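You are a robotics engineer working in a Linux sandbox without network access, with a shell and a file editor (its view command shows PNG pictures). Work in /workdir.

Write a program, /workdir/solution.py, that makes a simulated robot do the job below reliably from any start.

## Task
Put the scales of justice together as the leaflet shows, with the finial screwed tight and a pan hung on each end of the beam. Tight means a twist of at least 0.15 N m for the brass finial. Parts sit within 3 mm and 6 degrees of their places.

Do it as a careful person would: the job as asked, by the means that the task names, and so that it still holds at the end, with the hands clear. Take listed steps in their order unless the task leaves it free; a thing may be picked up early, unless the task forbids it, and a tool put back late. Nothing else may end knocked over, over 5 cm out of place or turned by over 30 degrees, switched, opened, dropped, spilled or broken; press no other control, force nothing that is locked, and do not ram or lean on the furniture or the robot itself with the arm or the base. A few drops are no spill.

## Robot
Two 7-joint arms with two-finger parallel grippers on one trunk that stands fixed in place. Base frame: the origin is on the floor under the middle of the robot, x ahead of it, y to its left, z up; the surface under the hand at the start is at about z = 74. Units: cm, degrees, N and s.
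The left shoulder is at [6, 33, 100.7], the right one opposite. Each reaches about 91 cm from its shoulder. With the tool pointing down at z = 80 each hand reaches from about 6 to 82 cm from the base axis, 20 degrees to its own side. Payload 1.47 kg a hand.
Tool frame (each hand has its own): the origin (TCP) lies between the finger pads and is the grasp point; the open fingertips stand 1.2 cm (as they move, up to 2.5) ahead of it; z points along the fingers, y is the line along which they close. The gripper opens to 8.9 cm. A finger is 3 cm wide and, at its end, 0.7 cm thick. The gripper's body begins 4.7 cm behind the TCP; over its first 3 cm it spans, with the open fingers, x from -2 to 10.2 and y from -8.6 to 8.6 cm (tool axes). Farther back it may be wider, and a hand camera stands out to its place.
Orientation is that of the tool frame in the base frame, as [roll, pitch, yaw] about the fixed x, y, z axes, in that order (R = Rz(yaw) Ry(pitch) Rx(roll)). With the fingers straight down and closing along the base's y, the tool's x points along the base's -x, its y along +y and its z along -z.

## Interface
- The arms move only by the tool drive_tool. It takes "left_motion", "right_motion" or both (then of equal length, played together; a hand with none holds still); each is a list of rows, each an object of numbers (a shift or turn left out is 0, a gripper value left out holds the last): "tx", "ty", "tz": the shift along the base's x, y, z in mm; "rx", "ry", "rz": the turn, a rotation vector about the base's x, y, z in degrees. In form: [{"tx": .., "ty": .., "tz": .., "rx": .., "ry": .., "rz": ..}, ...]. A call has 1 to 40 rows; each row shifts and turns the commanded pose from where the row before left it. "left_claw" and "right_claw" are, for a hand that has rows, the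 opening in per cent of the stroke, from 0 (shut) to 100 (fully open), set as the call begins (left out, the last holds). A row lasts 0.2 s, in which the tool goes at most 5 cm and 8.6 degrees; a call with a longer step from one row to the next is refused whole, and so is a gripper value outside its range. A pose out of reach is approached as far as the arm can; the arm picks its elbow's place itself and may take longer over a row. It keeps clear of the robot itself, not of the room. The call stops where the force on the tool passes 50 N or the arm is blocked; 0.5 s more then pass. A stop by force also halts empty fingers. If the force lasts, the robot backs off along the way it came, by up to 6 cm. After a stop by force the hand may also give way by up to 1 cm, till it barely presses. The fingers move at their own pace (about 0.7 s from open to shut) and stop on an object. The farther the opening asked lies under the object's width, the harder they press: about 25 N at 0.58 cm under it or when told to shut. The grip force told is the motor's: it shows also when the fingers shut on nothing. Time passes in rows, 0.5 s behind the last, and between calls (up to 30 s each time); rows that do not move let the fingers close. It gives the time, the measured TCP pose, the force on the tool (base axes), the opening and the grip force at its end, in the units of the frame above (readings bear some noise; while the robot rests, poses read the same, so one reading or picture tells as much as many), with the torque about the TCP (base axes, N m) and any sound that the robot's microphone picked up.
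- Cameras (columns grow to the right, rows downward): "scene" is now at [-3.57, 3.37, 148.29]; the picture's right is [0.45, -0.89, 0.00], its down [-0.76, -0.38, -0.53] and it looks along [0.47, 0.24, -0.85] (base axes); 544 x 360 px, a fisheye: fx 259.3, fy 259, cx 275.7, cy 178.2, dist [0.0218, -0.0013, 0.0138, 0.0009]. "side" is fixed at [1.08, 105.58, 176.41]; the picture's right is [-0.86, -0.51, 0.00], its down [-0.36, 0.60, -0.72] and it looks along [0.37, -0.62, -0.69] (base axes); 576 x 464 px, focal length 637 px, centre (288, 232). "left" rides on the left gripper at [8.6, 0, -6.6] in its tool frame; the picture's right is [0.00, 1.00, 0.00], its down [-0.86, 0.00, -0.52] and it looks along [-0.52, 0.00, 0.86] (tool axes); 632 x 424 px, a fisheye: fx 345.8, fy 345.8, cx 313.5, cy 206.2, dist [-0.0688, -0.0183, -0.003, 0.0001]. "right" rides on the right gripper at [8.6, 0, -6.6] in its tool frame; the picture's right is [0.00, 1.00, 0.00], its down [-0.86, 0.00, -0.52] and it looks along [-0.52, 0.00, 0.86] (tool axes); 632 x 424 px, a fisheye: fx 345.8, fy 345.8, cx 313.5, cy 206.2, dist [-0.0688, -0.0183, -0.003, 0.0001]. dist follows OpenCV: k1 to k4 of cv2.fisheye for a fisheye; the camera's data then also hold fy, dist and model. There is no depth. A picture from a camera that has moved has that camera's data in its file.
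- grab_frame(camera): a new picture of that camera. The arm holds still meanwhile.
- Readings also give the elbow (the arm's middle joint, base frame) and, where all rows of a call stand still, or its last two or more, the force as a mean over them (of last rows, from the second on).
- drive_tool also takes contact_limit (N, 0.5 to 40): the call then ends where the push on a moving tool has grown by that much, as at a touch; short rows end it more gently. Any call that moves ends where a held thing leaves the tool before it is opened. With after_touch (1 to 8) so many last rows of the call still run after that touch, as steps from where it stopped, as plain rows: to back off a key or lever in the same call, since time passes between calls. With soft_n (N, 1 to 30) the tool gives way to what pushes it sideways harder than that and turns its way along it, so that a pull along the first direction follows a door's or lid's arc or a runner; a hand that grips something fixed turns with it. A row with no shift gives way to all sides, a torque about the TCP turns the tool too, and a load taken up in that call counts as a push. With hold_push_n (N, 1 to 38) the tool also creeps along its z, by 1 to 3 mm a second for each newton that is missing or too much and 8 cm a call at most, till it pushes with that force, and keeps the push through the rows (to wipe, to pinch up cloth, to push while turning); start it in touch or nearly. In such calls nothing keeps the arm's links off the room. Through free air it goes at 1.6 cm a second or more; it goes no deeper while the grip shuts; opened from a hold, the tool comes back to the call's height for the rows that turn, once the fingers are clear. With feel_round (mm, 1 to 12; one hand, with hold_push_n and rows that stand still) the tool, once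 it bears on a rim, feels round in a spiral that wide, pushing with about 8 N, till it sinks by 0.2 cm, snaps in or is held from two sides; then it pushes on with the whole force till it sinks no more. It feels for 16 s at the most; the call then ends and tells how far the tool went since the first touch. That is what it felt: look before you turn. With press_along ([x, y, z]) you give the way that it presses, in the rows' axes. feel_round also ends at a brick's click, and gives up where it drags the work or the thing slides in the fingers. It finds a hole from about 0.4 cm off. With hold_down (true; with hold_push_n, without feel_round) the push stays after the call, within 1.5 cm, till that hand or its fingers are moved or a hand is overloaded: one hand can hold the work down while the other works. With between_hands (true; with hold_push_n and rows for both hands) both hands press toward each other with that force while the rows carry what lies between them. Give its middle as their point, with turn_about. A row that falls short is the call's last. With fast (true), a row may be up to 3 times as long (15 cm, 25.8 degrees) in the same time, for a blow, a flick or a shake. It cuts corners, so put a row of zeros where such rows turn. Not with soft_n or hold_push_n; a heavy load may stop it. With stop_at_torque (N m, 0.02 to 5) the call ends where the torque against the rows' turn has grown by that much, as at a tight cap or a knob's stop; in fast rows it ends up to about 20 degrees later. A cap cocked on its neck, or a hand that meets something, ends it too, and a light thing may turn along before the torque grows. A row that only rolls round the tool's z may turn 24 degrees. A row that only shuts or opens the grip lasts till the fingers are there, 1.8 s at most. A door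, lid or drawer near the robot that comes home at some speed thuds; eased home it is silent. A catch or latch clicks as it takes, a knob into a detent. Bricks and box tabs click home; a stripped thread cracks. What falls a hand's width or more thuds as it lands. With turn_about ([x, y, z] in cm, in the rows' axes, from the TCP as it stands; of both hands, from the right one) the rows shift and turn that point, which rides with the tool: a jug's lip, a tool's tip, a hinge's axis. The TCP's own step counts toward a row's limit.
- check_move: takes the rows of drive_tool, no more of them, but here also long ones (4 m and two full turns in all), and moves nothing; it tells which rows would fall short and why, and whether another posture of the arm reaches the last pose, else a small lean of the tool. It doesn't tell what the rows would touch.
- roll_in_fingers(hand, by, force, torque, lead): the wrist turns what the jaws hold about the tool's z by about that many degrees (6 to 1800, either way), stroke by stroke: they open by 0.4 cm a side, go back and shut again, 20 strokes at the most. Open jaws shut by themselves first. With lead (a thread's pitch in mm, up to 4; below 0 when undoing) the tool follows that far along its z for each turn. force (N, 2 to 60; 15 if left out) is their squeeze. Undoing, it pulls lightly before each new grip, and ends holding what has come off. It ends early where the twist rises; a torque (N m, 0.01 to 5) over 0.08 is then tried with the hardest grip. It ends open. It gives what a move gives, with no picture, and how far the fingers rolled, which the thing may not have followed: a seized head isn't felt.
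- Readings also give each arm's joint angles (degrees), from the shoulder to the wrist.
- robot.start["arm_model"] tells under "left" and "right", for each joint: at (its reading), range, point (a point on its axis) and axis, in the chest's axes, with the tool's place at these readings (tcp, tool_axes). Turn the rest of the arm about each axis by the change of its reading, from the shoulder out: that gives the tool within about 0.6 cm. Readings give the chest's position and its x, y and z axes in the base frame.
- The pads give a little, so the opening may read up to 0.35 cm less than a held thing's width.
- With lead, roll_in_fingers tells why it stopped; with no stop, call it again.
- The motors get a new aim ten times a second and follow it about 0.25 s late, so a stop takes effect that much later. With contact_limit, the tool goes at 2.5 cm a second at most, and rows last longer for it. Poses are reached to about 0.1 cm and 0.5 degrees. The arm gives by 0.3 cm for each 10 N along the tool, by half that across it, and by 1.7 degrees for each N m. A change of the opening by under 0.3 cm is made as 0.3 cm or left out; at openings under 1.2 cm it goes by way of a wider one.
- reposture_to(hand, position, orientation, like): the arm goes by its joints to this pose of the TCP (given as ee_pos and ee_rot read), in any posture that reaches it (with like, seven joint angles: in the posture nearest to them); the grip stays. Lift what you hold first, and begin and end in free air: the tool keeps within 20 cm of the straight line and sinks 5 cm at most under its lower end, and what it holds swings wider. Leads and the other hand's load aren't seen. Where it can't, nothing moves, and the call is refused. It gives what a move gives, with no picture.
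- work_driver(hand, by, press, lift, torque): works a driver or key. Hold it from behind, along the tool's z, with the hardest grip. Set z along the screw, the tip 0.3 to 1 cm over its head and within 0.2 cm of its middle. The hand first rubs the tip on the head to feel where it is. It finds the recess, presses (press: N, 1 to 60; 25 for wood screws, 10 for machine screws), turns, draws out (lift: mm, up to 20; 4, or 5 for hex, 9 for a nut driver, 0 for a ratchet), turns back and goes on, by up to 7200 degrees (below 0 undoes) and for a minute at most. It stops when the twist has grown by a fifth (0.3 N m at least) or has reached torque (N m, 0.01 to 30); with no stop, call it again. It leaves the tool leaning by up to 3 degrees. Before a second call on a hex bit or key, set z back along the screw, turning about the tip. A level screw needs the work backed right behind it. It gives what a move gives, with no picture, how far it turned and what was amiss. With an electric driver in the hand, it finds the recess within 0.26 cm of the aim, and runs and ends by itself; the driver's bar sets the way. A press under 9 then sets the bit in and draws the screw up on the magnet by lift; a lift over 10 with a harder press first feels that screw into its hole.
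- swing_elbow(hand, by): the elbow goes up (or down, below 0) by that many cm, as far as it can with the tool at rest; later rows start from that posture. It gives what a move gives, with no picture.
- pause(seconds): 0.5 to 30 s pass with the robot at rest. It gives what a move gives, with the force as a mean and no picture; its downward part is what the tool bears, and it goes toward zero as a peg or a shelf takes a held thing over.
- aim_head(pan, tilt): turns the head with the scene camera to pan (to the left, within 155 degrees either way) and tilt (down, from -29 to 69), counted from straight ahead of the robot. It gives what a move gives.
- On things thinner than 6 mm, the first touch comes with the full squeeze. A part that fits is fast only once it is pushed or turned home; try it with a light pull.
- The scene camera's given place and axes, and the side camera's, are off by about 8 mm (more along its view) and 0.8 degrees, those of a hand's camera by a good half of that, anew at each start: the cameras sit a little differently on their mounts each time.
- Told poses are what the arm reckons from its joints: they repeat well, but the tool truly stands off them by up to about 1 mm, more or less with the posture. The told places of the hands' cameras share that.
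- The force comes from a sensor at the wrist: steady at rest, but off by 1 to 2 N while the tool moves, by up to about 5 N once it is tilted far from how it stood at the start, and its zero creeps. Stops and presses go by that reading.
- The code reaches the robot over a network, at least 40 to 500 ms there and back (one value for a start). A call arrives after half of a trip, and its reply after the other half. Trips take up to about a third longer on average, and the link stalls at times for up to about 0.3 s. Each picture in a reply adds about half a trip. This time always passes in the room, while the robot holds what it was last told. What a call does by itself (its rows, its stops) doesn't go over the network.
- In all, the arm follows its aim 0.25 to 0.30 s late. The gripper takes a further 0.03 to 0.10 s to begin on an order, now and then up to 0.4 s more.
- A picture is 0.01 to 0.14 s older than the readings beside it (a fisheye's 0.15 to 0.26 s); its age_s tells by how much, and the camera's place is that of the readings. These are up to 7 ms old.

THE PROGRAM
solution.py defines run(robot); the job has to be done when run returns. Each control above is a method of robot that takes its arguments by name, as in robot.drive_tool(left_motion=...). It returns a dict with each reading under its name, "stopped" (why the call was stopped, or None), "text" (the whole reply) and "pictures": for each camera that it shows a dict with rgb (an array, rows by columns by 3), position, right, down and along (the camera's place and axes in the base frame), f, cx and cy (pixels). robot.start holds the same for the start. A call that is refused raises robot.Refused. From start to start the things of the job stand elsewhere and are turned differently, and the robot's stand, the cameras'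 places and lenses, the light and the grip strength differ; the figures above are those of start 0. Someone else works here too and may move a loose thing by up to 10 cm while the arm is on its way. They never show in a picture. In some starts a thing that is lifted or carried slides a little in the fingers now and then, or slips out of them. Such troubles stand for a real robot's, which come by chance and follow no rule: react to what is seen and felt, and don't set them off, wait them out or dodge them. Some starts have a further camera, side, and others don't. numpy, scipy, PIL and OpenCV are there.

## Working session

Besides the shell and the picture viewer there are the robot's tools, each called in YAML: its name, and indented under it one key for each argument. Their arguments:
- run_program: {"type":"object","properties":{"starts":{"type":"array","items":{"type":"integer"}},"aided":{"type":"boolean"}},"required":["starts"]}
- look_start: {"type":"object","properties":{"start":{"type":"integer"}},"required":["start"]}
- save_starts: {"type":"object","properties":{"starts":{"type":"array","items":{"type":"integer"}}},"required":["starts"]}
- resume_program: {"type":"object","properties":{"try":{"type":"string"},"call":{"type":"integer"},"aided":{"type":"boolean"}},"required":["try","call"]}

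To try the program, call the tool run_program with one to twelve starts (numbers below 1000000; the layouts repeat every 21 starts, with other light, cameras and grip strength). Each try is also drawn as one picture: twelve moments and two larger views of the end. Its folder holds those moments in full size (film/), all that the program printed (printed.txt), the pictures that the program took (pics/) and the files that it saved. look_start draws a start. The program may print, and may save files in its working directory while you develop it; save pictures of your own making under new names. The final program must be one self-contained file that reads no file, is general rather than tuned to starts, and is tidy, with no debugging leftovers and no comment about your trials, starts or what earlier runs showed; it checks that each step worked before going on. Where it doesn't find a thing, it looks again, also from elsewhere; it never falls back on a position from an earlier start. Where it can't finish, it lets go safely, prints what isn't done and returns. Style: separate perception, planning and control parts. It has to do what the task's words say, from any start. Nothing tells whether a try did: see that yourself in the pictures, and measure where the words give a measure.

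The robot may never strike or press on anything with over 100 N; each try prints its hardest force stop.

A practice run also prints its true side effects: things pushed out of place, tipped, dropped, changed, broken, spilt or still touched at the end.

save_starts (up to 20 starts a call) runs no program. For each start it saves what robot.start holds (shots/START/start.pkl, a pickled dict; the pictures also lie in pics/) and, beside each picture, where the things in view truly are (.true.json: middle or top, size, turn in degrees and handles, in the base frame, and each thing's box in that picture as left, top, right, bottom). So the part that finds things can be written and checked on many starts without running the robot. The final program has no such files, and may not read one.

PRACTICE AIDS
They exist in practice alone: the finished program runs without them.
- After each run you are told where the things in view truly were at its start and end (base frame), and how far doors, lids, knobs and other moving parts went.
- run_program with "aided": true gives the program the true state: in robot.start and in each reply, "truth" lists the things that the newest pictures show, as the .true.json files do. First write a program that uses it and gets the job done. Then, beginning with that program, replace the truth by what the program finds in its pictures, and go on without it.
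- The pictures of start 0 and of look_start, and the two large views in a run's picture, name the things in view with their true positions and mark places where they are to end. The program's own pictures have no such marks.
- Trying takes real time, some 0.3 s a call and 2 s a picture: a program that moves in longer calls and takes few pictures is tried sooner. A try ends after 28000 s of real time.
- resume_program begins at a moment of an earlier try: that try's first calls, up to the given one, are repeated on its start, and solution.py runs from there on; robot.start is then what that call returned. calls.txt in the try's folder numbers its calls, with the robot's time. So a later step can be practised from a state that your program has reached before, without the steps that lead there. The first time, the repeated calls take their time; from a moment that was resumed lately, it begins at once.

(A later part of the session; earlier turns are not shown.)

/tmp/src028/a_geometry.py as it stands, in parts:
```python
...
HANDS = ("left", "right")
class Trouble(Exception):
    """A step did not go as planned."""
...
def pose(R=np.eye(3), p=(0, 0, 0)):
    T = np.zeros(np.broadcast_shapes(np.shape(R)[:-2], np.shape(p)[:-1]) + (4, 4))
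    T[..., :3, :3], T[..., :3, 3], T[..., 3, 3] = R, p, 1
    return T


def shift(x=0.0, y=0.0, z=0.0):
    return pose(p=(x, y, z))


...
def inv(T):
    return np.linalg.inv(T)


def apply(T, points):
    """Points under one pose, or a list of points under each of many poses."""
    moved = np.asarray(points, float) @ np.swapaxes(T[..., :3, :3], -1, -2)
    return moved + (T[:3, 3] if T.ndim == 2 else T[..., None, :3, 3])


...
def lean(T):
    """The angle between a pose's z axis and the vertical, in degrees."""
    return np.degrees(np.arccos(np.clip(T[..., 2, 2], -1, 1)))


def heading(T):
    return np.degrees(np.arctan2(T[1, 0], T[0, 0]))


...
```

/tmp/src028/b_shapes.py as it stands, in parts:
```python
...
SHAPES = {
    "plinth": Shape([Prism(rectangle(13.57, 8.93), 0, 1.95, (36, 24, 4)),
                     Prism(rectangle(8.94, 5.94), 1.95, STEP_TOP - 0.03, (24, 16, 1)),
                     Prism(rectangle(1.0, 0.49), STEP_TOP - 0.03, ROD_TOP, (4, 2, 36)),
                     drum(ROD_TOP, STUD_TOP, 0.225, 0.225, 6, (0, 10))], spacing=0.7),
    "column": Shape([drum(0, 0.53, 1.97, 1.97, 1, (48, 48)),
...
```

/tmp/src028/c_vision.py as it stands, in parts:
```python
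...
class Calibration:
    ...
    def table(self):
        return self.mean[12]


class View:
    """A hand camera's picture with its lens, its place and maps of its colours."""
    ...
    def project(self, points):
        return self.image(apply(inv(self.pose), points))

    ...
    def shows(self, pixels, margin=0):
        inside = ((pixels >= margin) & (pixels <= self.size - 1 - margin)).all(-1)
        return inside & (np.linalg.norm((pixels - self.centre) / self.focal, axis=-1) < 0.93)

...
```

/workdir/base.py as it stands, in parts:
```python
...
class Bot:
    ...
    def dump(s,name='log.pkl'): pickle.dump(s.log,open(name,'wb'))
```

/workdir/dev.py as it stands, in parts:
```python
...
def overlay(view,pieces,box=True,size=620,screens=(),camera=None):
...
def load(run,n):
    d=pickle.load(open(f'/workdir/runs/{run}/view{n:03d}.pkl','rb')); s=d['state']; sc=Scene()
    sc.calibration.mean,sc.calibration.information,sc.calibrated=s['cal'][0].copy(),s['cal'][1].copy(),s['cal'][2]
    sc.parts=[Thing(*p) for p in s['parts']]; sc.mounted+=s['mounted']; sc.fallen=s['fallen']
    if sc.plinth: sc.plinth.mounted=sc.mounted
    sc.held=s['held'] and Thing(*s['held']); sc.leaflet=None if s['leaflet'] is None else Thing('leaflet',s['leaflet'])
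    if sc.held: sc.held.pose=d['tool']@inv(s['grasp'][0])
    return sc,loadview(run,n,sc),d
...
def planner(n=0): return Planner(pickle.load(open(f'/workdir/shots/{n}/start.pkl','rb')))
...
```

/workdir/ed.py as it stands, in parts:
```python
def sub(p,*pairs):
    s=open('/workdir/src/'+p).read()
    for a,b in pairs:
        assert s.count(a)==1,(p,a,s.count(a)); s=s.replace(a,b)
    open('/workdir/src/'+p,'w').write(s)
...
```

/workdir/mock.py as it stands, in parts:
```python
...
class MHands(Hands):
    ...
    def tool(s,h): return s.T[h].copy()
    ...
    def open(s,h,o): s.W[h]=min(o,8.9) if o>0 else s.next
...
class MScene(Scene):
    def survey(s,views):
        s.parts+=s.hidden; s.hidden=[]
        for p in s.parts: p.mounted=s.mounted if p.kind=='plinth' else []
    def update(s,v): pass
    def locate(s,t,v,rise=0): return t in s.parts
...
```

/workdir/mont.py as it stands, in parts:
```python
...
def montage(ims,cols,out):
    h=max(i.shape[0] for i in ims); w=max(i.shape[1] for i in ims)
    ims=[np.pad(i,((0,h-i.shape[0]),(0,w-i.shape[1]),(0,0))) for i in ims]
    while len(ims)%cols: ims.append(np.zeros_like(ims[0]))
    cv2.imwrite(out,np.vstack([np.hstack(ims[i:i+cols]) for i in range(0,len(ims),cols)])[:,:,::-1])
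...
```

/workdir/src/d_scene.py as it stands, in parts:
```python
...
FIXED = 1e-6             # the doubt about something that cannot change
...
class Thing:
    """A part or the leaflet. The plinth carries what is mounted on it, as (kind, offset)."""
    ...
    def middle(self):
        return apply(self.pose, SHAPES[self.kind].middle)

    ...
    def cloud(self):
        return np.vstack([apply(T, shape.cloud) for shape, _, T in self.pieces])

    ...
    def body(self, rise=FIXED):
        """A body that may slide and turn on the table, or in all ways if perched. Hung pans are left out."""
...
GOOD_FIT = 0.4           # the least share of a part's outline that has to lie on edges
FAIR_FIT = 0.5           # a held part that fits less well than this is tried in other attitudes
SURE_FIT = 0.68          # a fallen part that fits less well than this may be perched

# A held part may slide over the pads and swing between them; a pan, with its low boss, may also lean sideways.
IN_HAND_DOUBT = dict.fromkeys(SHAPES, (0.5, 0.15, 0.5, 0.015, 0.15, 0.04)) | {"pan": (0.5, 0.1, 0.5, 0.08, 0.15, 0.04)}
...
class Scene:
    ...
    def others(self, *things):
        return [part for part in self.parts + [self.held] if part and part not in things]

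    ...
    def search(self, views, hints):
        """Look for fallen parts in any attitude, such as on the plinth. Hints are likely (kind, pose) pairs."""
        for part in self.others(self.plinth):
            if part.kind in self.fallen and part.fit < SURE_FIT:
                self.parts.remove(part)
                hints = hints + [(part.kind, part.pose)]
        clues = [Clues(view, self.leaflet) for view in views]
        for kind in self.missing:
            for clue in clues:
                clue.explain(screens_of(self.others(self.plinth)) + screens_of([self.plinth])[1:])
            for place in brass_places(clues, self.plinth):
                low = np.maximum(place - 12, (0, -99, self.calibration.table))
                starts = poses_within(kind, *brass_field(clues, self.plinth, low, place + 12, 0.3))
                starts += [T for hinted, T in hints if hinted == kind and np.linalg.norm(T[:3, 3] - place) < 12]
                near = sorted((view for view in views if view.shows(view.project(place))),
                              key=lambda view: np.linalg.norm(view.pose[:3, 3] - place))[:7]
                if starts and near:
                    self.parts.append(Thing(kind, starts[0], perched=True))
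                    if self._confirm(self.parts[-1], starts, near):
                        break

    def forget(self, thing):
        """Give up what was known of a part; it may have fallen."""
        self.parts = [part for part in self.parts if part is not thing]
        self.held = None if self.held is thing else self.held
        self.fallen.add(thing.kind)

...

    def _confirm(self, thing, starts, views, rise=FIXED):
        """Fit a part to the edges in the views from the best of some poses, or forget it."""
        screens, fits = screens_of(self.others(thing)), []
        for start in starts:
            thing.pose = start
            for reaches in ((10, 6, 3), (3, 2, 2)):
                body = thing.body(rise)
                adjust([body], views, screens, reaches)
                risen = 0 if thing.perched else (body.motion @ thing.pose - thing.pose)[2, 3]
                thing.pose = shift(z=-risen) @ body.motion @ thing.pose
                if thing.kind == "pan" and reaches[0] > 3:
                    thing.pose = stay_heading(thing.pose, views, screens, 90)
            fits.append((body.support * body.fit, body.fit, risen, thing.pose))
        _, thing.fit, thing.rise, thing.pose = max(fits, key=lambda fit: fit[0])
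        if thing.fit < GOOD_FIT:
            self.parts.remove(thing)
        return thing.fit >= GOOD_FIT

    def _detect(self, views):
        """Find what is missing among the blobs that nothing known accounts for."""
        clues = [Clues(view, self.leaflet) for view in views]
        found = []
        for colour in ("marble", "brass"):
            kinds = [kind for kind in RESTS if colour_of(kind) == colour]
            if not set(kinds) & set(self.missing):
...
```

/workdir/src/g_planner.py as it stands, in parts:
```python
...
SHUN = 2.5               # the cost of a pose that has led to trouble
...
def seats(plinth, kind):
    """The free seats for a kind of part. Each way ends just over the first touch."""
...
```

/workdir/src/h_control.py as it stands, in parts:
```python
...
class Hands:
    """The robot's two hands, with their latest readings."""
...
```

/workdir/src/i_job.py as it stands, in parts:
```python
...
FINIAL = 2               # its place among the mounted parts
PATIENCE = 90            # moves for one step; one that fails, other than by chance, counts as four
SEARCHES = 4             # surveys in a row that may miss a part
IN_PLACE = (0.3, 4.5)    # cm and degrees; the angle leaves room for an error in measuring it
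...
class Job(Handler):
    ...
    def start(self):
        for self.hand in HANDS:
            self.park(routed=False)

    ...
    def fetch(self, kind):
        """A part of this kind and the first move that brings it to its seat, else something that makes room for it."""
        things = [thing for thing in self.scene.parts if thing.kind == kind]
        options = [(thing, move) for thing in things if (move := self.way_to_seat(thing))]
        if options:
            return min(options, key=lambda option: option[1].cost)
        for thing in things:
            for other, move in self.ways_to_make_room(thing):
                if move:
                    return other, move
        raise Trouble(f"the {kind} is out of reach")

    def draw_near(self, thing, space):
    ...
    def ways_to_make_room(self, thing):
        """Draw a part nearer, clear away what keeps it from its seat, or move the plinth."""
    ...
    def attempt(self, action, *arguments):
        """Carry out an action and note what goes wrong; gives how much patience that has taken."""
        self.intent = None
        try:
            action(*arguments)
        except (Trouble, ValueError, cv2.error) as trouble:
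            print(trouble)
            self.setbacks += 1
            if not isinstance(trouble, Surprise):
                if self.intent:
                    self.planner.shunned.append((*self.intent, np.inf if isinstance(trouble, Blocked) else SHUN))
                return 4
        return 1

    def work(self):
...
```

```bash
cd /workdir && ls runs/031_start91/pics/*.png | xargs -n1 basename | tr '\n' ' '; cat mont.py; python - <<'E'
import glob,cv2,numpy as np
fs=sorted(glob.glob('/workdir/runs/031_start91/pics/*.png'))[-20:]
ims=[]
for f in fs:
    im=cv2.resize(cv2.imread(f),(420,282)); cv2.putText(im,f.split('/')[-1],(5,18),0,0.6,(0,255,255),2); ims.append(im)
cv2.imwrite('/workdir/m91.png',np.vstack([np.hstack(ims[i:i+4]) for i in range(0,20,4)]))
E
```

```text
000_left.png 000_right.png 000_scene.png 000_side.png 010_right.png 013_right.png 017_right.png 023_left.png 028_left.png 032_left.png 037_left.png 049_left.png 054_left.png 064_left.png 068_left.png 072_left.png 078_right.png 082_right.png 086_right.png 093_left.png 101_left.png 104_left.png 112_left.png 117_left.png 124_left.png 127_left.png 134_left.png 139_left.png 148_left.png 151_left.png 155_left.png 160_right.png 164_right.png 167_right.png 173_right.png 176_right.png 179_right.png 185_right.png 190_left.png 194_left.png 197_left.png 200_left.png 204_left.png 207_left.png 210_left.png import sys,pickle,cv2,numpy as np
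def montage(ims,cols,out):
    h=max(i.shape[0] for i in ims); w=max(i.shape[1] for i in ims)
    ims=[np.pad(i,((0,h-i.shape[0]),(0,w-i.shape[1]),(0,0))) for i in ims]
    while len(ims)%cols: ims.append(np.zeros_like(ims[0]))
    cv2.imwrite(out,np.vstack([np.hstack(ims[i:i+cols]) for i in range(0,len(ims),cols)])[:,:,::-1])
def zoom(im,k,box=None):
    if box: im=im[max(0,box[1]):box[3],max(0,box[0]):box[2]]
    return cv2.resize(im,None,fx=k,fy=k,interpolation=cv2.INTER_CUBIC)
```

View /workdir/m91.png

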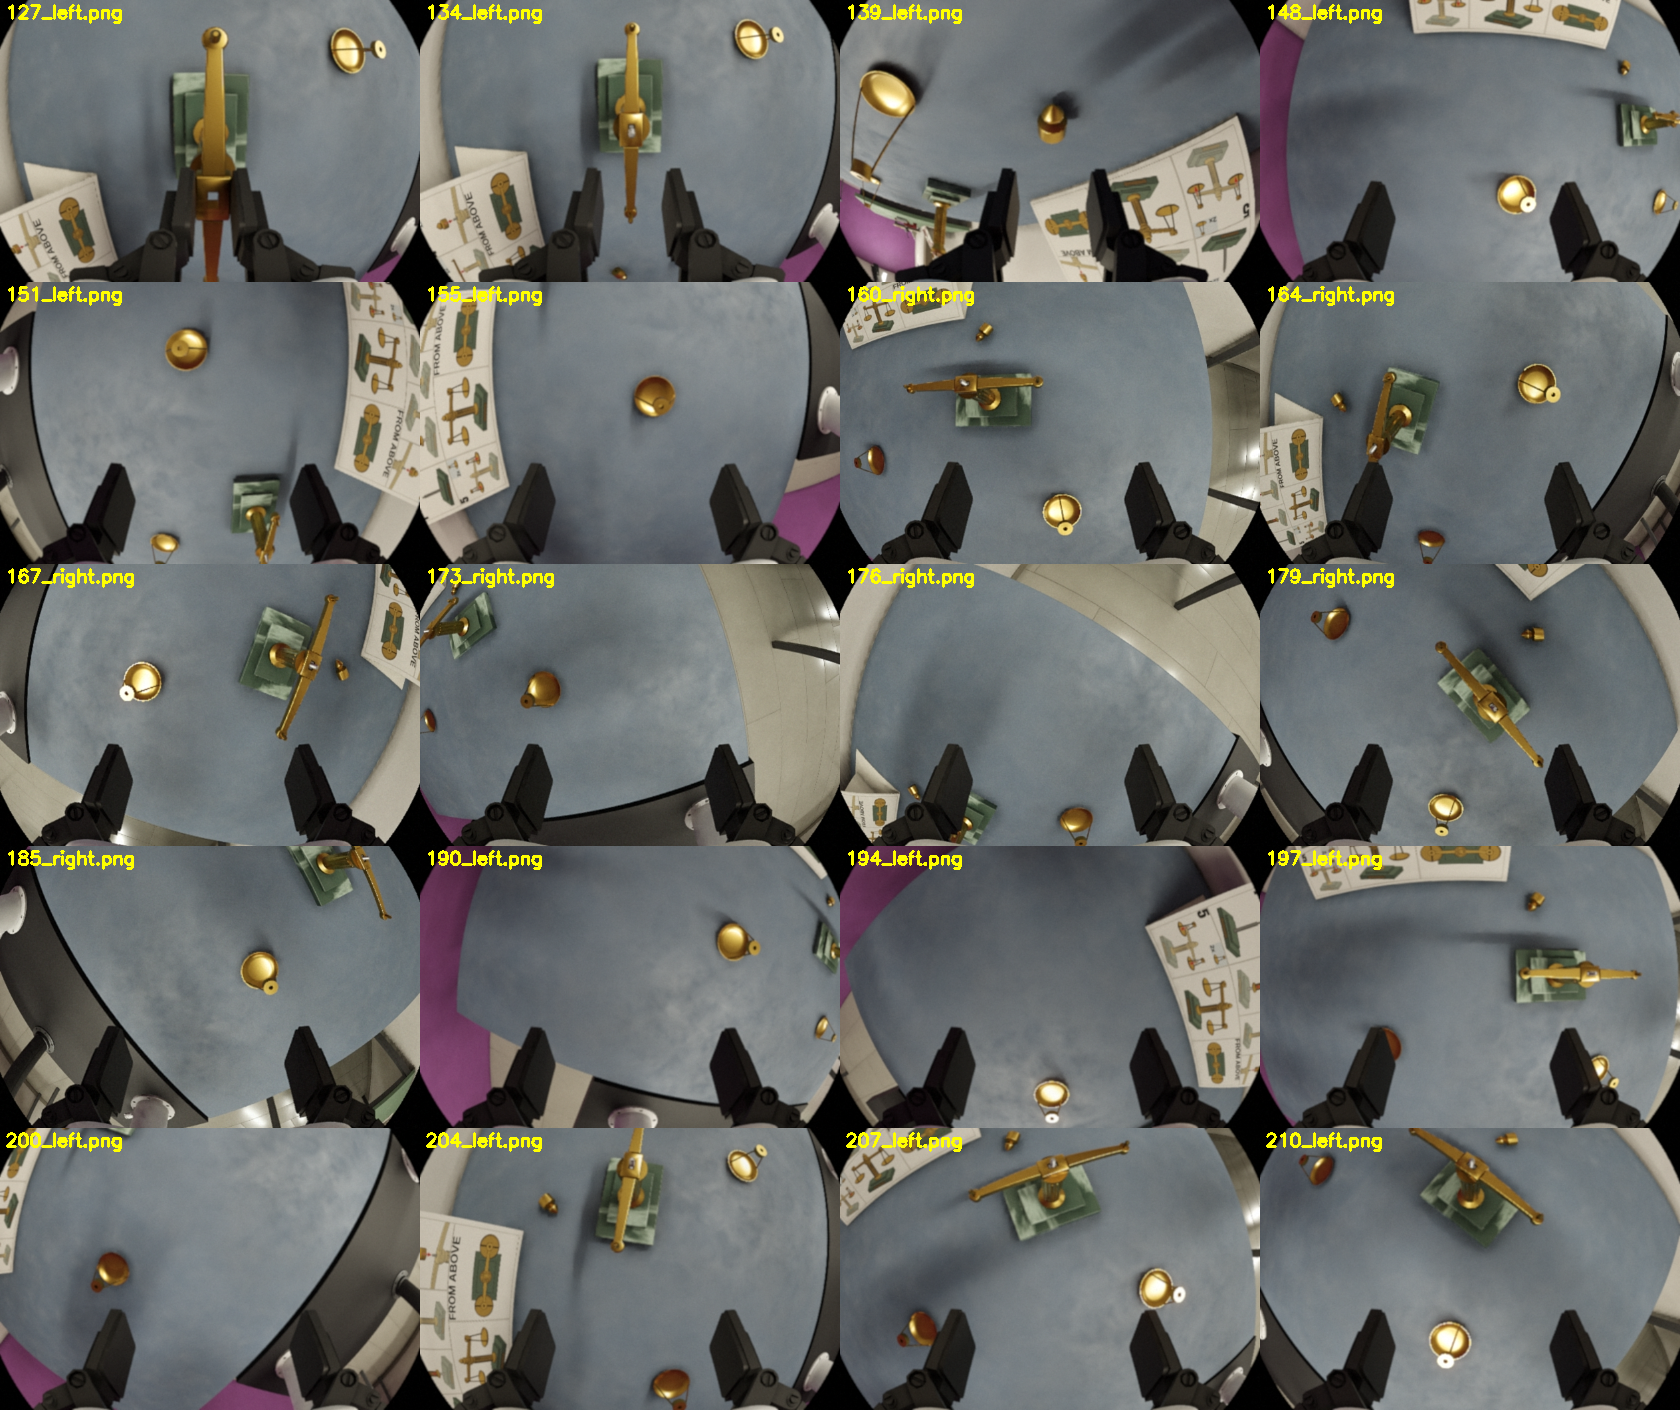

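save_starts:
  starts: [91]

```text
shots/91: start.pkl, pics/000_scene.true.json, pics/000_right.true.json, pics/000_left.true.json, pics/000_side.true.json
```

```bash
cd /workdir && cat src/c_vision.py; cat src/h_control.py | head -60; cat runs/031_start91/pics/148_left.json
```

```text
# ---------------------------------------------------------------------------
# Perception: pictures and their cameras
# ---------------------------------------------------------------------------

NOMINAL_TABLE = 74.0
COARSE = 2               # masks and silhouettes use every second pixel


class Calibration:
    """What is known of both hand cameras' mounts and of the table's height."""

    def __init__(self):
        self.mean = np.r_[np.zeros(12), NOMINAL_TABLE]
        self.information = np.diag(np.r_[[0.6] * 3, [0.008] * 3, [0.6] * 3, [0.008] * 3, 0.05] ** -2.0)

    @staticmethod
    def slot(hand):
        return slice(6 * HANDS.index(hand), 6 * HANDS.index(hand) + 6)

    @property
    def table(self):
        return self.mean[12]


class View:
    """A hand camera's picture with its lens, its place and maps of its colours."""

    def __init__(self, hand, picture, calibration, tool, opening):
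        self.hand, self.calibration, self.tool = hand, calibration, tool
        self.fingers = hand_shape(opening, 0.12), tool
        self.rgb = np.asarray(picture["rgb"])[..., :3]
        self.size = np.array(self.rgb.shape[1::-1])
        self.focal = np.array([picture["f"], picture.get("fy", picture["f"])])
        self.centre = np.array([picture["cx"], picture["cy"]])
        self.bend = np.asarray(picture["dist"])
        u, _, vt = np.linalg.svd(np.column_stack([picture[k] for k in ("right", "down", "along")]))
        self.told = pose(u @ vt, picture["position"])
        self.smooth = cv2.GaussianBlur(self.rgb.astype(np.float32), (0, 0), 0.6)
        self.maps = self._colour_maps()
        self.grid = np.stack(np.meshgrid(*(np.arange(0, n, COARSE) for n in self.size)), -1)

    @property
    def pose(self):
        return self.told @ twist(self.calibration.mean[Calibration.slot(self.hand)])

    def _bent(self, angle):
        return angle * np.polyval(np.r_[self.bend[::-1], 1], angle * angle)

    def image(self, points):
        """Pixels of points given in the camera's frame."""
        radius = np.hypot(points[..., 0], points[..., 1]) + 1e-12
        angle = np.arctan2(radius, points[..., 2])
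        bent = self._bent(np.minimum(angle, 1.35)) + np.maximum(angle - 1.35, 0)
        return self.centre + self.focal * points[..., :2] * (bent / radius)[..., None]

    def project(self, points):
        return self.image(apply(inv(self.pose), points))

    def rays(self, pixels):
        flat = (np.asarray(pixels, float) - self.centre) / self.focal
        bent = np.linalg.norm(flat, axis=-1, keepdims=True) + 1e-12
        angles = np.linspace(0, 1.35, 200)
        angle = np.interp(bent, self._bent(angles), angles)
        return np.concatenate([flat / bent * np.sin(angle), np.cos(angle)], -1) @ self.pose[:3, :3].T

    def cast(self, pixels, height):
        """Where the rays through these pixels meet a level plane."""
        eye, ray = self.pose[:3, 3], self.rays(pixels)
        return eye + ray * ((height - eye[2]) / np.minimum(ray[..., 2], -1e-3))[..., None]

    def shows(self, pixels, margin=0):
        inside = ((pixels >= margin) & (pixels <= self.size - 1 - margin)).all(-1)
        return inside & (np.linalg.norm((pixels - self.centre) / self.focal, axis=-1) < 0.93)

    def sample(self, layer, pixels):
        grid = pixels.astype(np.float32).reshape(len(pixels), -1, 2)
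        values = cv2.remap(layer, grid[..., 0], grid[..., 1], cv2.INTER_LINEAR, borderMode=cv2.BORDER_REPLICATE)
        return values.reshape(pixels.shape[:-1] + layer.shape[2:])

    def behind(self, shape, T):
        """A coarse mask of the rays that meet a large shape."""
        eye = self.pose[:3, 3]
        far = eye + 200 * self.rays(self.grid).reshape(-1, 3)
        return shape.hides(apply(inv(T), eye), apply(inv(T), far)).reshape(self.grid.shape[:2])

    def outlines(self, shape, T):
        """The outlines of a small shape's solids, in coarse pixels."""
        pixels = (self.project(apply(T, shape.corners)) / COARSE).astype(np.float32)
        return [cv2.convexHull(part)[:, 0] for part in np.split(pixels, shape.splits)]

    def silhouette(self, shape, T):
        return paint(self.outlines(shape, T), np.zeros(2), self.grid.shape[1::-1])

    def _colour_maps(self):
        """Maps from 0 to 1 for each material, judged against the table's own tint."""
        soft = cv2.GaussianBlur(self.rgb.astype(np.float32), (0, 0), 0.9)
        red, green, blue = np.moveaxis(np.log(soft + 8), -1, 0)
        yellowness, redness, light = green - blue, red - green, soft.mean(-1)
        spots = np.stack(np.meshgrid(np.arange(30, 85, 1.5), np.arange(-35, 68, 1.5), NOMINAL_TABLE), -1).reshape(-1, 3)
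        pixels = self.project(spots)
        pixels = pixels[self.shows(pixels)].astype(int)
        if len(pixels) < 50:
            pixels = np.argwhere(light[::8, ::8] >= np.median(light))[:, ::-1] * 8
        tints = np.array([layer[pixels[:, 1], pixels[:, 0]] for layer in (yellowness, redness, light)]).T
        tints = tints[tints[:, 2] >= 0.5 * np.percentile(tints[:, 2], 75)]
        warmth = tints[:, 0] + tints[:, 1]
        tint = np.median(tints[warmth < np.percentile(warmth, 15) + 0.07], axis=0)
        yellowness, redness, light = yellowness - tint[0], redness - tint[1], light / tint[2]
        warmth = yellowness + redness

        def above(layer, level, width):
            return np.clip((layer - level) / width + 0.5, 0, 1).astype(np.float32)

        lit = above(light, 0.15, 0.1)
        brass = above(warmth, 0.45, 0.3) * above(yellowness, 0.05, 0.1) * above(redness, 0.08, 0.1) * lit
        marble = above(yellowness - redness, 0.085, 0.05) * above(yellowness, 0.06, 0.05) * (1 - brass) * lit
        table = (above(-warmth, -0.12, 0.08) * above(-yellowness, -0.06, 0.05) * above(yellowness, -0.15, 0.05)
                 * above(light, 0.35, 0.1))
        glare = np.maximum(above(light, 1.45, 0.2), above(soft.min(-1), 235, 15)) * above(warmth, 0.14, 0.08)
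        return {"brass": brass, "marble": marble, "table": table, "glare": glare}


def paint(outlines, origin, size):
    canvas = np.zeros(tuple(size[::-1]), np.uint8)
    for outline in outlines:
        cv2.fillConvexPoly(canvas, np.round((outline - origin) * 16).astype(np.int32), 1, shift=4)
    return canvas > 0


def grown(mask, radius):
    kernel = cv2.getStructuringElement(cv2.MORPH_ELLIPSE, (2 * radius + 1,) * 2)
    return cv2.dilate(mask.astype(np.uint8), kernel) > 0


# ---------------------------------------------------------------------------
# Perception: fitting shapes to the edges in pictures
# ---------------------------------------------------------------------------

ARM_SLACK = np.r_[[0.04] * 3, [0.001] * 3]       # how far a told hand pose may be off
EDGE_NOISE = 1.0                                 # px, allowing for neighbours that err alike


class Body:
    """Pieces that move as one, with the doubt about their pose.

    The doubt is a shift (cm) and a turn (rad) in the axes of a frame."""

    def __init__(self, pieces, frame, doubt, grounded=False):
        self.start, self.frame, self.doubt, self.grounded = list(pieces), frame, np.asarray(doubt, float), grounded
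        self.motion = np.eye(4)
        self.support = self.edges = 0

    @property
    def pieces(self):
        return [(shape, colour, self.motion @ T) for shape, colour, T in self.start]

    @property
    def fit(self):
        """The share of the visible outline that lies on edges."""
        return self.support / (self.edges + 10)


class Trace:
    """A piece's visible outline in a view, with the picture sampled across it."""

    def __init__(self, view, camera, piece, screens, reach):
        shape, self.colour, T = piece
        eye = apply(inv(T), camera[:3, 3])
        points, tangents = shape.contour(eye)
        to_camera = inv(camera) @ T
        keep = view.shows(view.image(apply(to_camera, points)), 4) & ~shape.hides(eye, points)
        for other, place in screens:
            keep[keep] = ~other.hides(apply(inv(place), camera[:3, 3]), apply(inv(place) @ T, points[keep]))
        points, tangents = points[keep], tangents[keep]
        across = unit(np.cross(tangents, points - eye))
        behind = [shape.hides(eye, eye + 4 * (points + side * 0.07 * across - eye)) for side in (1, -1)]
        self.inward = behind[0].astype(int) - behind[1]
        self.world, self.local = apply(T, points), apply(to_camera, points)
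        self.pixels = view.image(self.local)
        rates = np.stack([view.image(self.local + 0.01 * axis) - self.pixels for axis in np.eye(3)], -1) / 0.01
        along = unit(np.einsum("nij,nj->ni", rates, tangents @ to_camera[:3, :3].T))
        self.normals = along[:, ::-1] * (1, -1)
        self.gradient = np.einsum("ni,nij->nj", self.normals, rates)
        self.inward = self.inward * np.sign((self.gradient * (across @ to_camera[:3, :3].T)).sum(1))
        self.steps = np.arange(-reach - 1, reach + 1.1, 0.5)
        self.strength = self._strength(view, along) if len(points) else np.zeros((0, len(self.steps)))

    def _strength(self, view, along):
        steps = np.r_[self.steps[0] - 0.5, self.steps, self.steps[-1] + 0.5]
        grid = (self.pixels[:, None, None] + steps[:, None, None] * self.normals[:, None, None]
                + np.array([-1, 0, 1])[:, None] * along[:, None, None])
        colours = view.sample(view.smooth, grid).mean(2)
        change = colours[:, 2:] - colours[:, :-2]
        light = change.mean(2, keepdims=True)
        strength = np.sqrt(light[..., 0] ** 2 + 3 * ((change - light) ** 2).sum(2))
        material = np.pad(view.sample(view.maps[self.colour], grid[:, :, 1]), ((0, 0), (3, 3)), mode="edge")
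        entering = (material[:, 8:] - material[:, :-8]) * self.inward[:, None]
        self.belief = np.where(self.inward[:, None] != 0, np.clip(0.4 + entering, 0.15, 1.0), 0.6)
        return strength

    def best_shift(self, reach):
        """The shift in the picture that lays most of the outline on edges."""
        span = np.arange(-reach, reach + 0.1, 0.5 if reach < 10 else 1.0)
        shifts = np.stack(np.meshgrid(span, span), -1).reshape(-1, 2)
        shifts = shifts[np.linalg.norm(shifts, axis=1) <= reach]
        index = np.round((self.normals @ shifts.T - self.steps[0]) * 2).astype(int)
        return shifts, np.take_along_axis(np.sqrt(self.strength) * self.belief, index, 1).sum(0)

    def offsets(self, shift_px, width):
        """Each sample's distance to its edge in px, and a weight for it."""
        s = self.strength
        peak = (s[:, 1:-1] >= s[:, 2:]) & (s[:, 1:-1] > s[:, :-2]) & (s[:, 1:-1] > 4)
        near = np.exp(-0.5 * ((self.steps[1:-1] - (self.normals @ shift_px)[:, None]) / width) ** 2)
        merit = peak * np.sqrt(s[:, 1:-1]) * self.belief[:, 1:-1] * near
        rows, best = np.arange(len(s)), merit.argmax(1) + 1
        before, top, after = s[rows, best - 1], s[rows, best], s[rows, best + 1]
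        offset = self.steps[best] + 0.25 * (before - after) / np.minimum(before - 2 * top + after, -1e-6)
        return offset, (merit.max(1) > 0.05) * np.minimum(1, top / 20)


def adjust(bodies, views, screens=(), reaches=(8, 5, 3, 2, 2, 2), learn=False):
    """Move the bodies so that their outlines lie on the edges in the views.

    Screens are other (shape, pose) pairs that may hide them. With learn, the
    cameras' mounts and the table's height are improved as well."""
    calibration = views[0].calibration
    first_body = 13 + 6 * len(views)
    prior = np.diag(np.r_[np.zeros(13), np.concatenate([ARM_SLACK] * len(views) + [b.doubt for b in bodies]) ** -2.0])
    prior[:13, :13] = calibration.information if learn else np.eye(13) * 1e12
    state = np.zeros(len(prior))
    for reach in reaches:
        normal, pull = prior.copy(), -prior @ state
        for body in bodies:
            body.support = body.edges = 0
        for v, view in enumerate(views):
            mount, own = Calibration.slot(view.hand), slice(13 + 6 * v, 19 + 6 * v)
            camera = view.pose @ twist(state[mount] + state[own])
            for b, body in enumerate(bodies):
                traces = []
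                for i, piece in enumerate(body.pieces):
                    others = [(s, T) for o in bodies for j, (s, _, T) in enumerate(o.pieces) if (o, j) != (body, i)]
                    traces.append(Trace(view, camera, piece, others + list(screens) + [view.fingers], reach))
                traces = [t for t in traces if len(t.pixels) > 5]
                jump = np.zeros(2)
                if reach > 2 and traces:
                    votes = [t.best_shift(reach) for t in traces]
                    jump = votes[0][0][np.argmax(sum(merit for _, merit in votes))]
                for trace in traces:
                    offset, weight = trace.offsets(jump, 1.5 + 0.1 * reach)
                    body.edges += len(offset)
                    body.support += np.sum((weight > 0) & (np.abs(offset) < 1.0))
                    weight = weight / (1 + ((offset - trace.normals @ jump) / (0.25 * reach)) ** 2) / EDGE_NOISE ** 2
                    rates = np.zeros((len(offset), len(state)))
                    rates[:, mount] = rates[:, own] = -np.c_[trace.gradient, np.cross(trace.local, trace.gradient)]
                    gradient = trace.gradient @ camera[:3, :3].T
                    frame = body.frame @ shift(*state[first_body + 6 * b:][:3])
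                    framed = gradient @ frame[:3, :3]
                    rates[:, first_body + 6 * b:][:, :6] = np.c_[framed, np.cross(apply(inv(frame), trace.world), framed)]
                    rates[:, 12] = gradient[:, 2] * body.grounded
                    normal += rates.T @ (rates * weight[:, None])
                    pull += rates.T @ (weight * offset)
        state += np.linalg.solve(normal, pull)
        for b, body in enumerate(bodies):
            moved = body.frame @ twist(state[first_body + 6 * b:][:6]) @ inv(body.frame)
            body.motion = shift(z=state[12] * body.grounded) @ moved
    if learn:
        calibration.mean += state[:13]
        calibration.information = np.linalg.inv(np.linalg.inv(normal)[:13, :13])


# ---------------------------------------------------------------------------
# Control: moving the hands and reading them
# ---------------------------------------------------------------------------

BRISK = 3.5              # cm in a row
GENTLE = 1.5             # for a round part, which would roll on if it fell
ROW_TURN = 7.5           # degrees
MOST_ROWS = 40


def rows_along(path, step):
    """Rows that follow a path with a gentle start and end, none longer than step."""
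    effort = [max(distance / step, angle / ROW_TURN, 1e-6) for distance, angle in map(apart, path, path[1:])]
    marks = np.r_[0, np.cumsum(effort)]
    if marks[-1] < 1:
        pace = np.ones(1)
    else:
        count = int(marks[-1]) + 3
        pace = np.minimum(np.minimum(np.arange(count), np.arange(count)[::-1]) + 1, 3)
    places = np.interp(np.cumsum(pace) / pace.sum() * marks[-1], marks, np.arange(len(path)))
    index = np.minimum(places.astype(int), len(path) - 2)
    stops = [path[0]] + [between(path[i], path[i + 1], share) for i, share in zip(index, places - index)]
    return [dict(zip(("tx", "ty", "tz", "rx", "ry", "rz"), np.r_[10 * (b - a)[:3, 3], rotation_vector(a, b)].tolist()))
            for a, b in zip(stops, stops[1:])]


class Hands:
    """The robot's two hands, with their latest readings."""

    def __init__(self, robot):
        self.robot, self.readings = robot, robot.start
        self.aims = {}           # the commanded poses, where known; the hands stick a little off them

    def call(self, control, **arguments):
        try:
            reply = getattr(self.robot, control)(**arguments)
        except self.robot.Refused as refusal:
            raise Trouble(f"{control} was refused: {refusal}") from refusal
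        if "left_ee_pos" in reply:
            self.readings = reply
        return reply

    def tool(self, hand):
        R = Rotation.from_euler("xyz", self.readings[hand + "_ee_rot"], degrees=True).as_matrix()
        return pose(R, self.readings[hand + "_ee_pos"])

    def joints(self, hand):
        return np.array(self.readings[hand + "_joint angles"])

    def opening(self, hand):
        return float(np.clip(self.readings[hand + "_grip_width"], 0, FULL_OPENING))

    def drive(self, hand, rows, **options):
        """Play rows; gives the reason if they were stopped."""
        for first in range(0, len(rows), MOST_ROWS):
            stopped = self.call("drive_tool", **{hand + "_motion": rows[first:first + MOST_ROWS]}, **options)["stopped"]
            if stopped:
                return stopped
        return None

{"position": [61.4, 40.02, 113.41], "right": [0.0021, -1.0, -0.0009], "down": [-0.9978, -0.002, -0.0653], "along": [0.0653, 0.001, -0.9979], "f": 345.8, "cx": 313.5, "cy": 206.2, "fy": 345.8, "dist": [-0.0688, -0.0183, -0.003, 0.0001], "model": "fisheye", "age_s": 0.16}
```

```bash
cd /workdir && cat > r91.py <<'E'
import os; os.environ['OMP_NUM_THREADS']='1'
exec(open('/workdir/mock.py').read().split("if __name__")[0])
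st=pickle.load(open('shots/91/start.pkl','rb'))
class R: start=st
H=Hands(R); job=Job(R); sc=job.scene
mount={h:inv(H.tool(h))@View(h,st['pictures'][h],sc.calibration,np.eye(4),8.9).told for h in HANDS}
def V(name,opening=8.88,run='031_start91'):
    p=json.load(open(f'runs/{run}/pics/{name}.json')); p['rgb']=cv2.imread(f'runs/{run}/pics/{name}.png')[:,:,::-1].copy()
    h=name.split('_')[1]; v=View(h,p,sc.calibration,np.eye(4),opening)
    return View(h,p,sc.calibration,v.told@inv(mount[h]),opening)
def show(): print([(p.kind,p.middle.round(2),round(p.fit,2),p.perched,round(lean(p.pose))) for p in sc.parts],sc.missing,flush=True)
sc.survey([V(n) for n in '010_right 013_right 017_right 023_left 028_left 032_left'.split()]); show(); print(sc.calibration.mean, sc.leaflet.pose[:3,3],heading(sc.leaflet.pose))
pl=sc.plinth
for k in ('column','beam'): sc.mounted.append((k,inv(pl.pose)@seats(pl,k)[0].pose))
sc.fallen|={'column','finial'}
views=[V(n) for n in '148_left 151_left 155_left 160_right 164_right 167_right'.split()]
sc.survey(views); show()
views+=[V(n) for n in '173_right 176_right 179_right 185_right 190_left 194_left 197_left 200_left'.split()]
sc.survey(views); show()
views+=[V(n) for n in '204_left 207_left 210_left'.split()]
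f0=[p for p in sc.parts if p.kind=='finial']
if f0: montage([overlay(v,f0[0].pieces,size=300) for v in views if v.shows(v.project(f0[0].middle))],5,'o91a.png')
sc.search(views,[('finial',s.pose) for s in seats(sc.plinth,'finial')]); show()
f=[p for p in sc.parts if p.kind=='finial'][0]
print(f.pose,f.cloud[:,2].min(),sc.calibration.table)
montage([overlay(v,f.pieces,size=300) for v in views if v.shows(v.project(f.middle))],5,'o91b.png')
pickle.dump(([(p.kind,p.pose,p.perched) for p in sc.parts],sc.mounted,sc.leaflet.pose,sc.calibration.table),open('s91.pkl','wb'))
for o,m in job.ways_to_make_room(f): print(o.kind, m and (m.cost,m.site.pose[:3,3]))
E
python r91.py
```

```text
[('plinth', array([69.98,  1.74, 82.21]), np.float64(0.73), False, 0), ('pan', array([53.99, 31.88, 78.31]), np.float64(0.83), False, 0), ('pan', array([ 47.36, -10.58,  78.31]), np.float64(0.86), False, 0), ('column', array([76.44, 22.72, 79.51]), np.float64(0.83), False, 0), ('beam', array([44.29,  5.93, 75.25]), np.float64(0.87), False, 0), ('finial', array([68.17, 37.94, 75.23]), np.float64(0.68), False, 90)] []
[-0.303  0.084 -0.384  0.003 -0.001 -0.01   0.138  0.034 -0.432 -0.004 -0.001 -0.004 74.008] [84.5   30.5   74.008] 0.0
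[('plinth', array([67.07,  1.76, 82.21]), np.float64(0.76), False, 0), ('pan', array([53.99, 31.88, 78.31]), np.float64(0.84), False, 0), ('pan', array([ 47.35, -10.57,  78.31]), np.float64(0.85), False, 0), ('finial', array([80.04,  4.71, 75.23]), np.float64(0.66), False, 90)] []
[('plinth', array([67.06,  1.77, 82.21]), np.float64(0.79), False, 0), ('pan', array([ 47.35, -10.55,  78.31]), np.float64(0.86), False, 0), ('pan', array([54.01, 31.91, 78.31]), np.float64(0.83), False, 0), ('finial', array([80.03,  4.72, 75.23]), np.float64(0.6), False, 90)] []
[('plinth', array([67.06,  1.77, 82.21]), np.float64(0.79), False, 0), ('pan', array([ 47.35, -10.55,  78.31]), np.float64(0.86), False, 0), ('pan', array([54.01, 31.91, 78.31]), np.float64(0.83), False, 0), ('finial', array([80.22,  4.7 , 74.89]), np.float64(0.61), True, 92)] []
[[ 0.029 -0.616 -0.787 81.734]
 [-0.022 -0.788  0.615  3.515]
 [-0.999 -0.    -0.037 74.958]
 [ 0.     0.     0.     1.   ]] 73.67094415401375 74.00813392873796
finial None
```

```bash
cd /workdir && cp -r src src_031 && cat ed.py; grep -n "class Trouble" -B3 -A16 src/*.py; cat log.py
```

```text
def sub(p,*pairs):
    s=open('/workdir/src/'+p).read()
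    for a,b in pairs:
        assert s.count(a)==1,(p,a,s.count(a)); s=s.replace(a,b)
    open('/workdir/src/'+p,'w').write(s)
def span(p,a,b,new):
    s=open('/workdir/src/'+p).read(); i=s.index(a); j=s.index(b,i) if b else len(s); open('/workdir/src/'+p,'w').write(s[:i]+new+s[j:])
src/a_geometry.py-17-HANDS = ("left", "right")
src/a_geometry.py-18-
src/a_geometry.py-19-
src/a_geometry.py:20:class Trouble(Exception):
src/a_geometry.py-21-    """A step did not go as planned."""
src/a_geometry.py-22-
src/a_geometry.py-23-
src/a_geometry.py-24-class Surprise(Trouble):
src/a_geometry.py-25-    """A thing is no longer where it was."""
src/a_geometry.py-26-
src/a_geometry.py-27-
src/a_geometry.py-28-class Blocked(Trouble):
src/a_geometry.py-29-    """No way leads to a pose."""
src/a_geometry.py-30-
src/a_geometry.py-31-
src/a_geometry.py-32-# ---------------------------------------------------------------------------
src/a_geometry.py-33-# Geometry
src/a_geometry.py-34-# ---------------------------------------------------------------------------
src/a_geometry.py-35-
src/a_geometry.py-36-X, Y, Z = np.eye(3)


# ---- development logging ----
import sys,pickle,time,os,traceback
np.set_printoptions(precision=2,suppress=True,linewidth=200)
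def _snap(job):
    sc=job.scene
    return dict(parts=[(p.kind,p.pose,p.perched) for p in sc.parts],mounted=list(sc.mounted),held=sc.held and (sc.held.kind,sc.held.pose),leaflet=sc.leaflet and sc.leaflet.pose,
      cal=(sc.calibration.mean.copy(),sc.calibration.information.copy(),sc.calibrated),fallen=set(sc.fallen),grasp=job.grasp and tuple(job.grasp),tight=job.tight,hand=job.hand)
_call=Hands.call; _TRUTH=[]
def _logged(self,control,**a):
    self.n=getattr(self,'n',0)+1
    try: r=_call(self,control,**a)
    except Trouble as e: print('   #%d REFUSED'%self.n,e); raise
    if r.get('truth') and len([t for t in r['truth'] if t['name']!='leaflet'])==6: _TRUTH[:]=r['truth']
    if control in('pause','grab_frame'): return r
    h=a.get('hand') or ('left' if 'left_motion' in a else 'right')
    o={k:(len(v) if k.endswith('motion') else np.round(v,1).tolist() if k!='hand' else v) for k,v in a.items() if k not in('like','orientation')}
    extra=' | '.join(l for l in r['text'].split('\n') if l and not l.startswith(('left_','right_','chest','head','time_s','truth','[','{')))[:400] if (r['stopped'] or control!='drive_tool' or 'feel_round' in a) else ''
    print('   #%d t=%.0f %s %s -> p%s r%s F%s T%s w%.2f J%s %s'%(self.n,r['time_s'],control[:5],o,r[h+'_ee_pos'],r[h+'_ee_rot'],r[h+'_contact_force'],r[h+'_wrist_torque'][2],r[h+'_grip_width'],np.round(r[h+'_joint angles']).astype(int).tolist(),extra),flush=True)
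    return r
Hands.call=_logged
_picture=Hands.picture
def _pic(self,hand):
    self.last_picture=_picture(self,hand); return self.last_picture
Hands.picture=_pic
_view=Job.view
def _v(self):
    v=_view(self); self.nv=getattr(self,'nv',0)+1
    p=dict(self.hands.last_picture); p['rgb']=cv2.imencode('.png',np.ascontiguousarray(p['rgb']))[1]
    pickle.dump(dict(picture=p,hand=self.hand,tool=self.tool,opening=self.hands.opening(self.hand),state=_snap(self),truth=self.hands.readings.get('truth'),call=self.hands.n),open('view%03d.pkl'%self.nv,'wb'))
    print('  view',self.nv,'call',self.hands.n); return v
Job.view=_v
def _wrap(cls,name,fmt):
    f=getattr(cls,name)
    def g(self,*a,**k):
        t=time.time(); r=f(self,*a,**k); print('  %s (%.1fs) %s'%(name,time.time()-t,fmt(self,a,r)),flush=True); return r
    setattr(cls,name,g)
def _p(T): return '%s yaw %.1f lean %.1f'%(T[:3,3],heading(T),lean(T))
_wrap(Scene,'survey',lambda s,a,r:'; '.join(p.kind+' '+_p(p.pose) for p in s.parts+[s.leaflet] if p)+' cal %s'%s.calibration.mean)
_wrap(Scene,'search',lambda s,a,r:'; '.join(p.kind+' '+_p(p.pose)+' perched %s fit %.2f'%(p.perched,p.fit) for p in s.parts))
_wrap(Scene,'_confirm',lambda s,a,r:'%s %s %s fit %.2f rise %.2f'%(a[0].kind,r,_p(a[0].pose),a[0].fit,a[0].rise))
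_wrap(Scene,'locate_held',lambda s,a,r:'%s in tool %s fit %.2f'%(_p(s.held.pose),(inv(a[0].tool)@s.held.pose)[:3,3],s.held.fit))
_wrap(Scene,'deviation',lambda s,a,r:'%s %s fit %.2f'%(s.mounted[a[0]][0],r is not None and _p(r),_FIT[0]))
_mv=lambda s,a,r: r and '%s cost %.1f %s w%.2f tool %s tilt %.0f -> %s %s'%(a[0].kind,r.cost,r.hand,r.grasp.width,r.tool[:3,3],180-lean(r.tool),'seat' if r.site.rest is None else 'table',_p(r.site.pose))
_wrap(Planner,'choose',_mv); _wrap(Planner,'drag',_mv)
_wrap(Planner,'route',lambda s,a,r:'to %s: %s'%(a[3][:3,3],r is not None and len(r)))
_wrap(Planner,'workable',lambda s,a,r:'%s %s'%(_p(a[0].pose),r))
_wrap(Handler,'lower',lambda s,a,r:'%s over %.2f'%(s.scene.held.kind,r))
_FIT=[0]; _adjust=adjust
def adjust(bodies,*a,**k):
    _adjust(bodies,*a,**k); _FIT[0]=bodies[0].fit
_print=print
_attempt=Job.attempt
def _att(self,action,*a):
    def act(*a):
        try: action(*a)
        except (ValueError,cv2.error): print('BUG',traceback.format_exc()); raise
    return _attempt(self,act,*a)
Job.attempt=_att
def run(robot):
    real=sys.stdout; sys.stdout=open('out.txt','w')
    try: Job(robot).work()
    except Exception: print(traceback.format_exc())
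    sys.stdout.close(); sys.stdout=real
    print(' | '.join(l.strip().replace('the ','').replace(' has left fingers',' DROP') for l in open('out.txt') if not l.startswith('  ') and ' sits ' not in l and 'is home' not in l)[:1500])
    if _TRUTH:
        pl=[t for t in _TRUTH if 'plinth' in t['name']][0]; P=inv(shift(*pl['centre'][:2],74)@turn(Z,pl['yaw'])); worst=[0,0]
        for t in _TRUTH:
            k=t['name'].split()[-1]
            if k not in('column','beam','finial','pan'): continue
            c=apply(P,t['centre']); g=(8.5*np.sign(c[0])*(k=='pan'),0,dict(column=8.5,beam=15.2,finial=16.9,pan=11.8)[k])
            worst=np.maximum(worst,[np.linalg.norm(c-g),max(t['tilt'],abs((t['yaw']-pl['yaw']+90)%180-90)*(k in('pan','beam')))])
        print('VERDICT','OK' if worst[0]<.3 and worst[1]<6 else 'FAIL',worst)
```

```bash
cd /workdir && python - <<'E'
from ed import *
sub('d_scene.py',
('''        for part in self.others(self.plinth):
            if part.kind in self.fallen and part.fit < SURE_FIT:
                self.parts.remove(part)
                hints = hints + [(part.kind, part.pose)]
''','''        doubted = [part for part in self.others(self.plinth) if part.kind in self.fallen and part.fit < SURE_FIT]
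        self.parts = [part for part in self.parts if part not in doubted]
        hints = hints + [(part.kind, part.pose) for part in doubted]
'''),
('''                if starts and near:
                    self.parts.append(Thing(kind, starts[0], perched=True))
                    if self._confirm(self.parts[-1], starts, near):
                        break
''','''                if not starts or not near:
                    continue
                readings = [self._fitted(Thing(kind, starts[0], perched=True), starts, near)]
                readings += [self._fitted(flat, [flat.pose], near) for flat in doubted
                             if flat.kind == kind and flat not in self.parts and np.linalg.norm(flat.middle - place) < 12]
                best = max(readings, key=lambda part: part.fit - PERCHED_MARGIN * part.perched)
                if best.fit >= GOOD_FIT:
                    self.parts.append(best)
                    break
'''),
('''SURE_FIT = 0.68          # a fallen part that fits less well than this may be perched
''','''SURE_FIT = 0.68          # a fallen part that fits less well than this may be perched
PERCHED_MARGIN = 0.04    # it counts as perched only if it then fits better by this much
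'''),
('''    def _confirm(self, thing, starts, views, rise=FIXED):
        """Fit a part to the edges in the views from the best of some poses, or forget it."""
''','''    def _fitted(self, thing, starts, views, rise=FIXED):
        """A part, fitted to the edges in the views from the best of some poses. It stays on or over the table."""
'''),
('''                risen = 0 if thing.perched else (body.motion @ thing.pose - thing.pose)[2, 3]
                thing.pose = shift(z=-risen) @ body.motion @ thing.pose
''','''                moved = body.motion @ thing.pose
                sunk = min(apply(moved, SHAPES[thing.kind].corners)[:, 2].min() - self.calibration.table, 0)
                risen = sunk if thing.perched else (moved - thing.pose)[2, 3]
                thing.pose = shift(z=-risen) @ moved
'''),
('''        if thing.fit < GOOD_FIT:
            self.parts.remove(thing)
        return thing.fit >= GOOD_FIT
''','''        return thing

    def _confirm(self, thing, starts, views, rise=FIXED):
        """Fit a known part anew, or forget it."""
        if self._fitted(thing, starts, views, rise).fit < GOOD_FIT:
            self.parts.remove(thing)
        return thing.fit >= GOOD_FIT
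'''))
sub('a_geometry.py',
('''    """A step did not go as planned."""
''','''    """A step did not go as planned. The toll is how much patience that takes."""
    toll = 4
'''),
('''    """A thing is no longer where it was."""
''','''    """A thing is no longer where it was."""
    toll = 1
'''),
('''    """No way leads to a pose."""
''','''    """No way leads to a pose."""


class OutOfReach(Trouble):
    """A part cannot be taken where it is seen."""
    toll = 20
'''))
sub('i_job.py',
('''PATIENCE = 90            # moves for one step; one that fails, other than by chance, counts as four
''','''PATIENCE = 90            # moves for one step; one that fails counts by its toll
'''),
('''        raise Trouble(f"the {kind} is out of reach")
''','''        for thing in things:
            self.scene.forget(thing)
        raise OutOfReach(f"the {kind} seems out of reach and is looked for anew")
'''),
('''            if not isinstance(trouble, Surprise):
                if self.intent:
                    self.planner.shunned.append((*self.intent, np.inf if isinstance(trouble, Blocked) else SHUN))
                return 4
        return 1
''','''            if self.intent and not isinstance(trouble, Surprise):
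                self.planner.shunned.append((*self.intent, np.inf if isinstance(trouble, Blocked) else SHUN))
            return getattr(trouble, "toll", Trouble.toll)
        return 1
'''))
E
python r91.py
sed -i "s/^_wrap(Scene,'_confirm'.*/_wrap(Scene,'_fitted',lambda s,a,r:'%s %s %s fit %.2f rise %.2f'%(a[0].kind,a[0].perched,_p(a[0].pose),a[0].fit,a[0].rise))/" log.py
sed -i "s/    def update(s,v): pass/    def update(s,v): pass\n    def forget(s,t):\n        if t in s.parts: s.hidden.append(t)\n        Scene.forget(s,t)/" mock.py
```

```text
[('plinth', array([69.98,  1.74, 82.21]), np.float64(0.73), False, 0), ('pan', array([53.99, 31.88, 78.31]), np.float64(0.83), False, 0), ('pan', array([ 47.36, -10.58,  78.31]), np.float64(0.86), False, 0), ('column', array([76.44, 22.72, 79.51]), np.float64(0.83), False, 0), ('beam', array([44.29,  5.93, 75.25]), np.float64(0.87), False, 0), ('finial', array([68.17, 37.94, 75.23]), np.float64(0.68), False, 90)] []
[-0.303  0.084 -0.384  0.003 -0.001 -0.01   0.138  0.034 -0.432 -0.004 -0.001 -0.004 74.008] [84.5   30.5   74.008] 0.0
[('plinth', array([67.07,  1.76, 82.21]), np.float64(0.76), False, 0), ('pan', array([53.99, 31.88, 78.31]), np.float64(0.84), False, 0), ('pan', array([ 47.35, -10.57,  78.31]), np.float64(0.85), False, 0), ('finial', array([80.04,  4.71, 75.23]), np.float64(0.66), False, 90)] []
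[('plinth', array([67.06,  1.77, 82.21]), np.float64(0.79), False, 0), ('pan', array([ 47.35, -10.55,  78.31]), np.float64(0.86), False, 0), ('pan', array([54.01, 31.91, 78.31]), np.float64(0.83), False, 0), ('finial', array([80.03,  4.72, 75.23]), np.float64(0.6), False, 90)] []
[('plinth', array([67.06,  1.77, 82.21]), np.float64(0.79), False, 0), ('pan', array([ 47.35, -10.55,  78.31]), np.float64(0.86), False, 0), ('pan', array([54.01, 31.91, 78.31]), np.float64(0.83), False, 0), ('finial', array([80.03,  4.7 , 75.23]), np.float64(0.6), False, 90)] []
[[-0.    -0.611 -0.792 81.55 ]
 [ 0.    -0.792  0.611  3.527]
 [-1.    -0.     0.    75.233]
 [ 0.     0.     0.     1.   ]] 74.00813392873796 74.00813392873796
finial None
plinth (np.float64(3.3584925430543078), array([64.064, -1.233, 74.008]))
```

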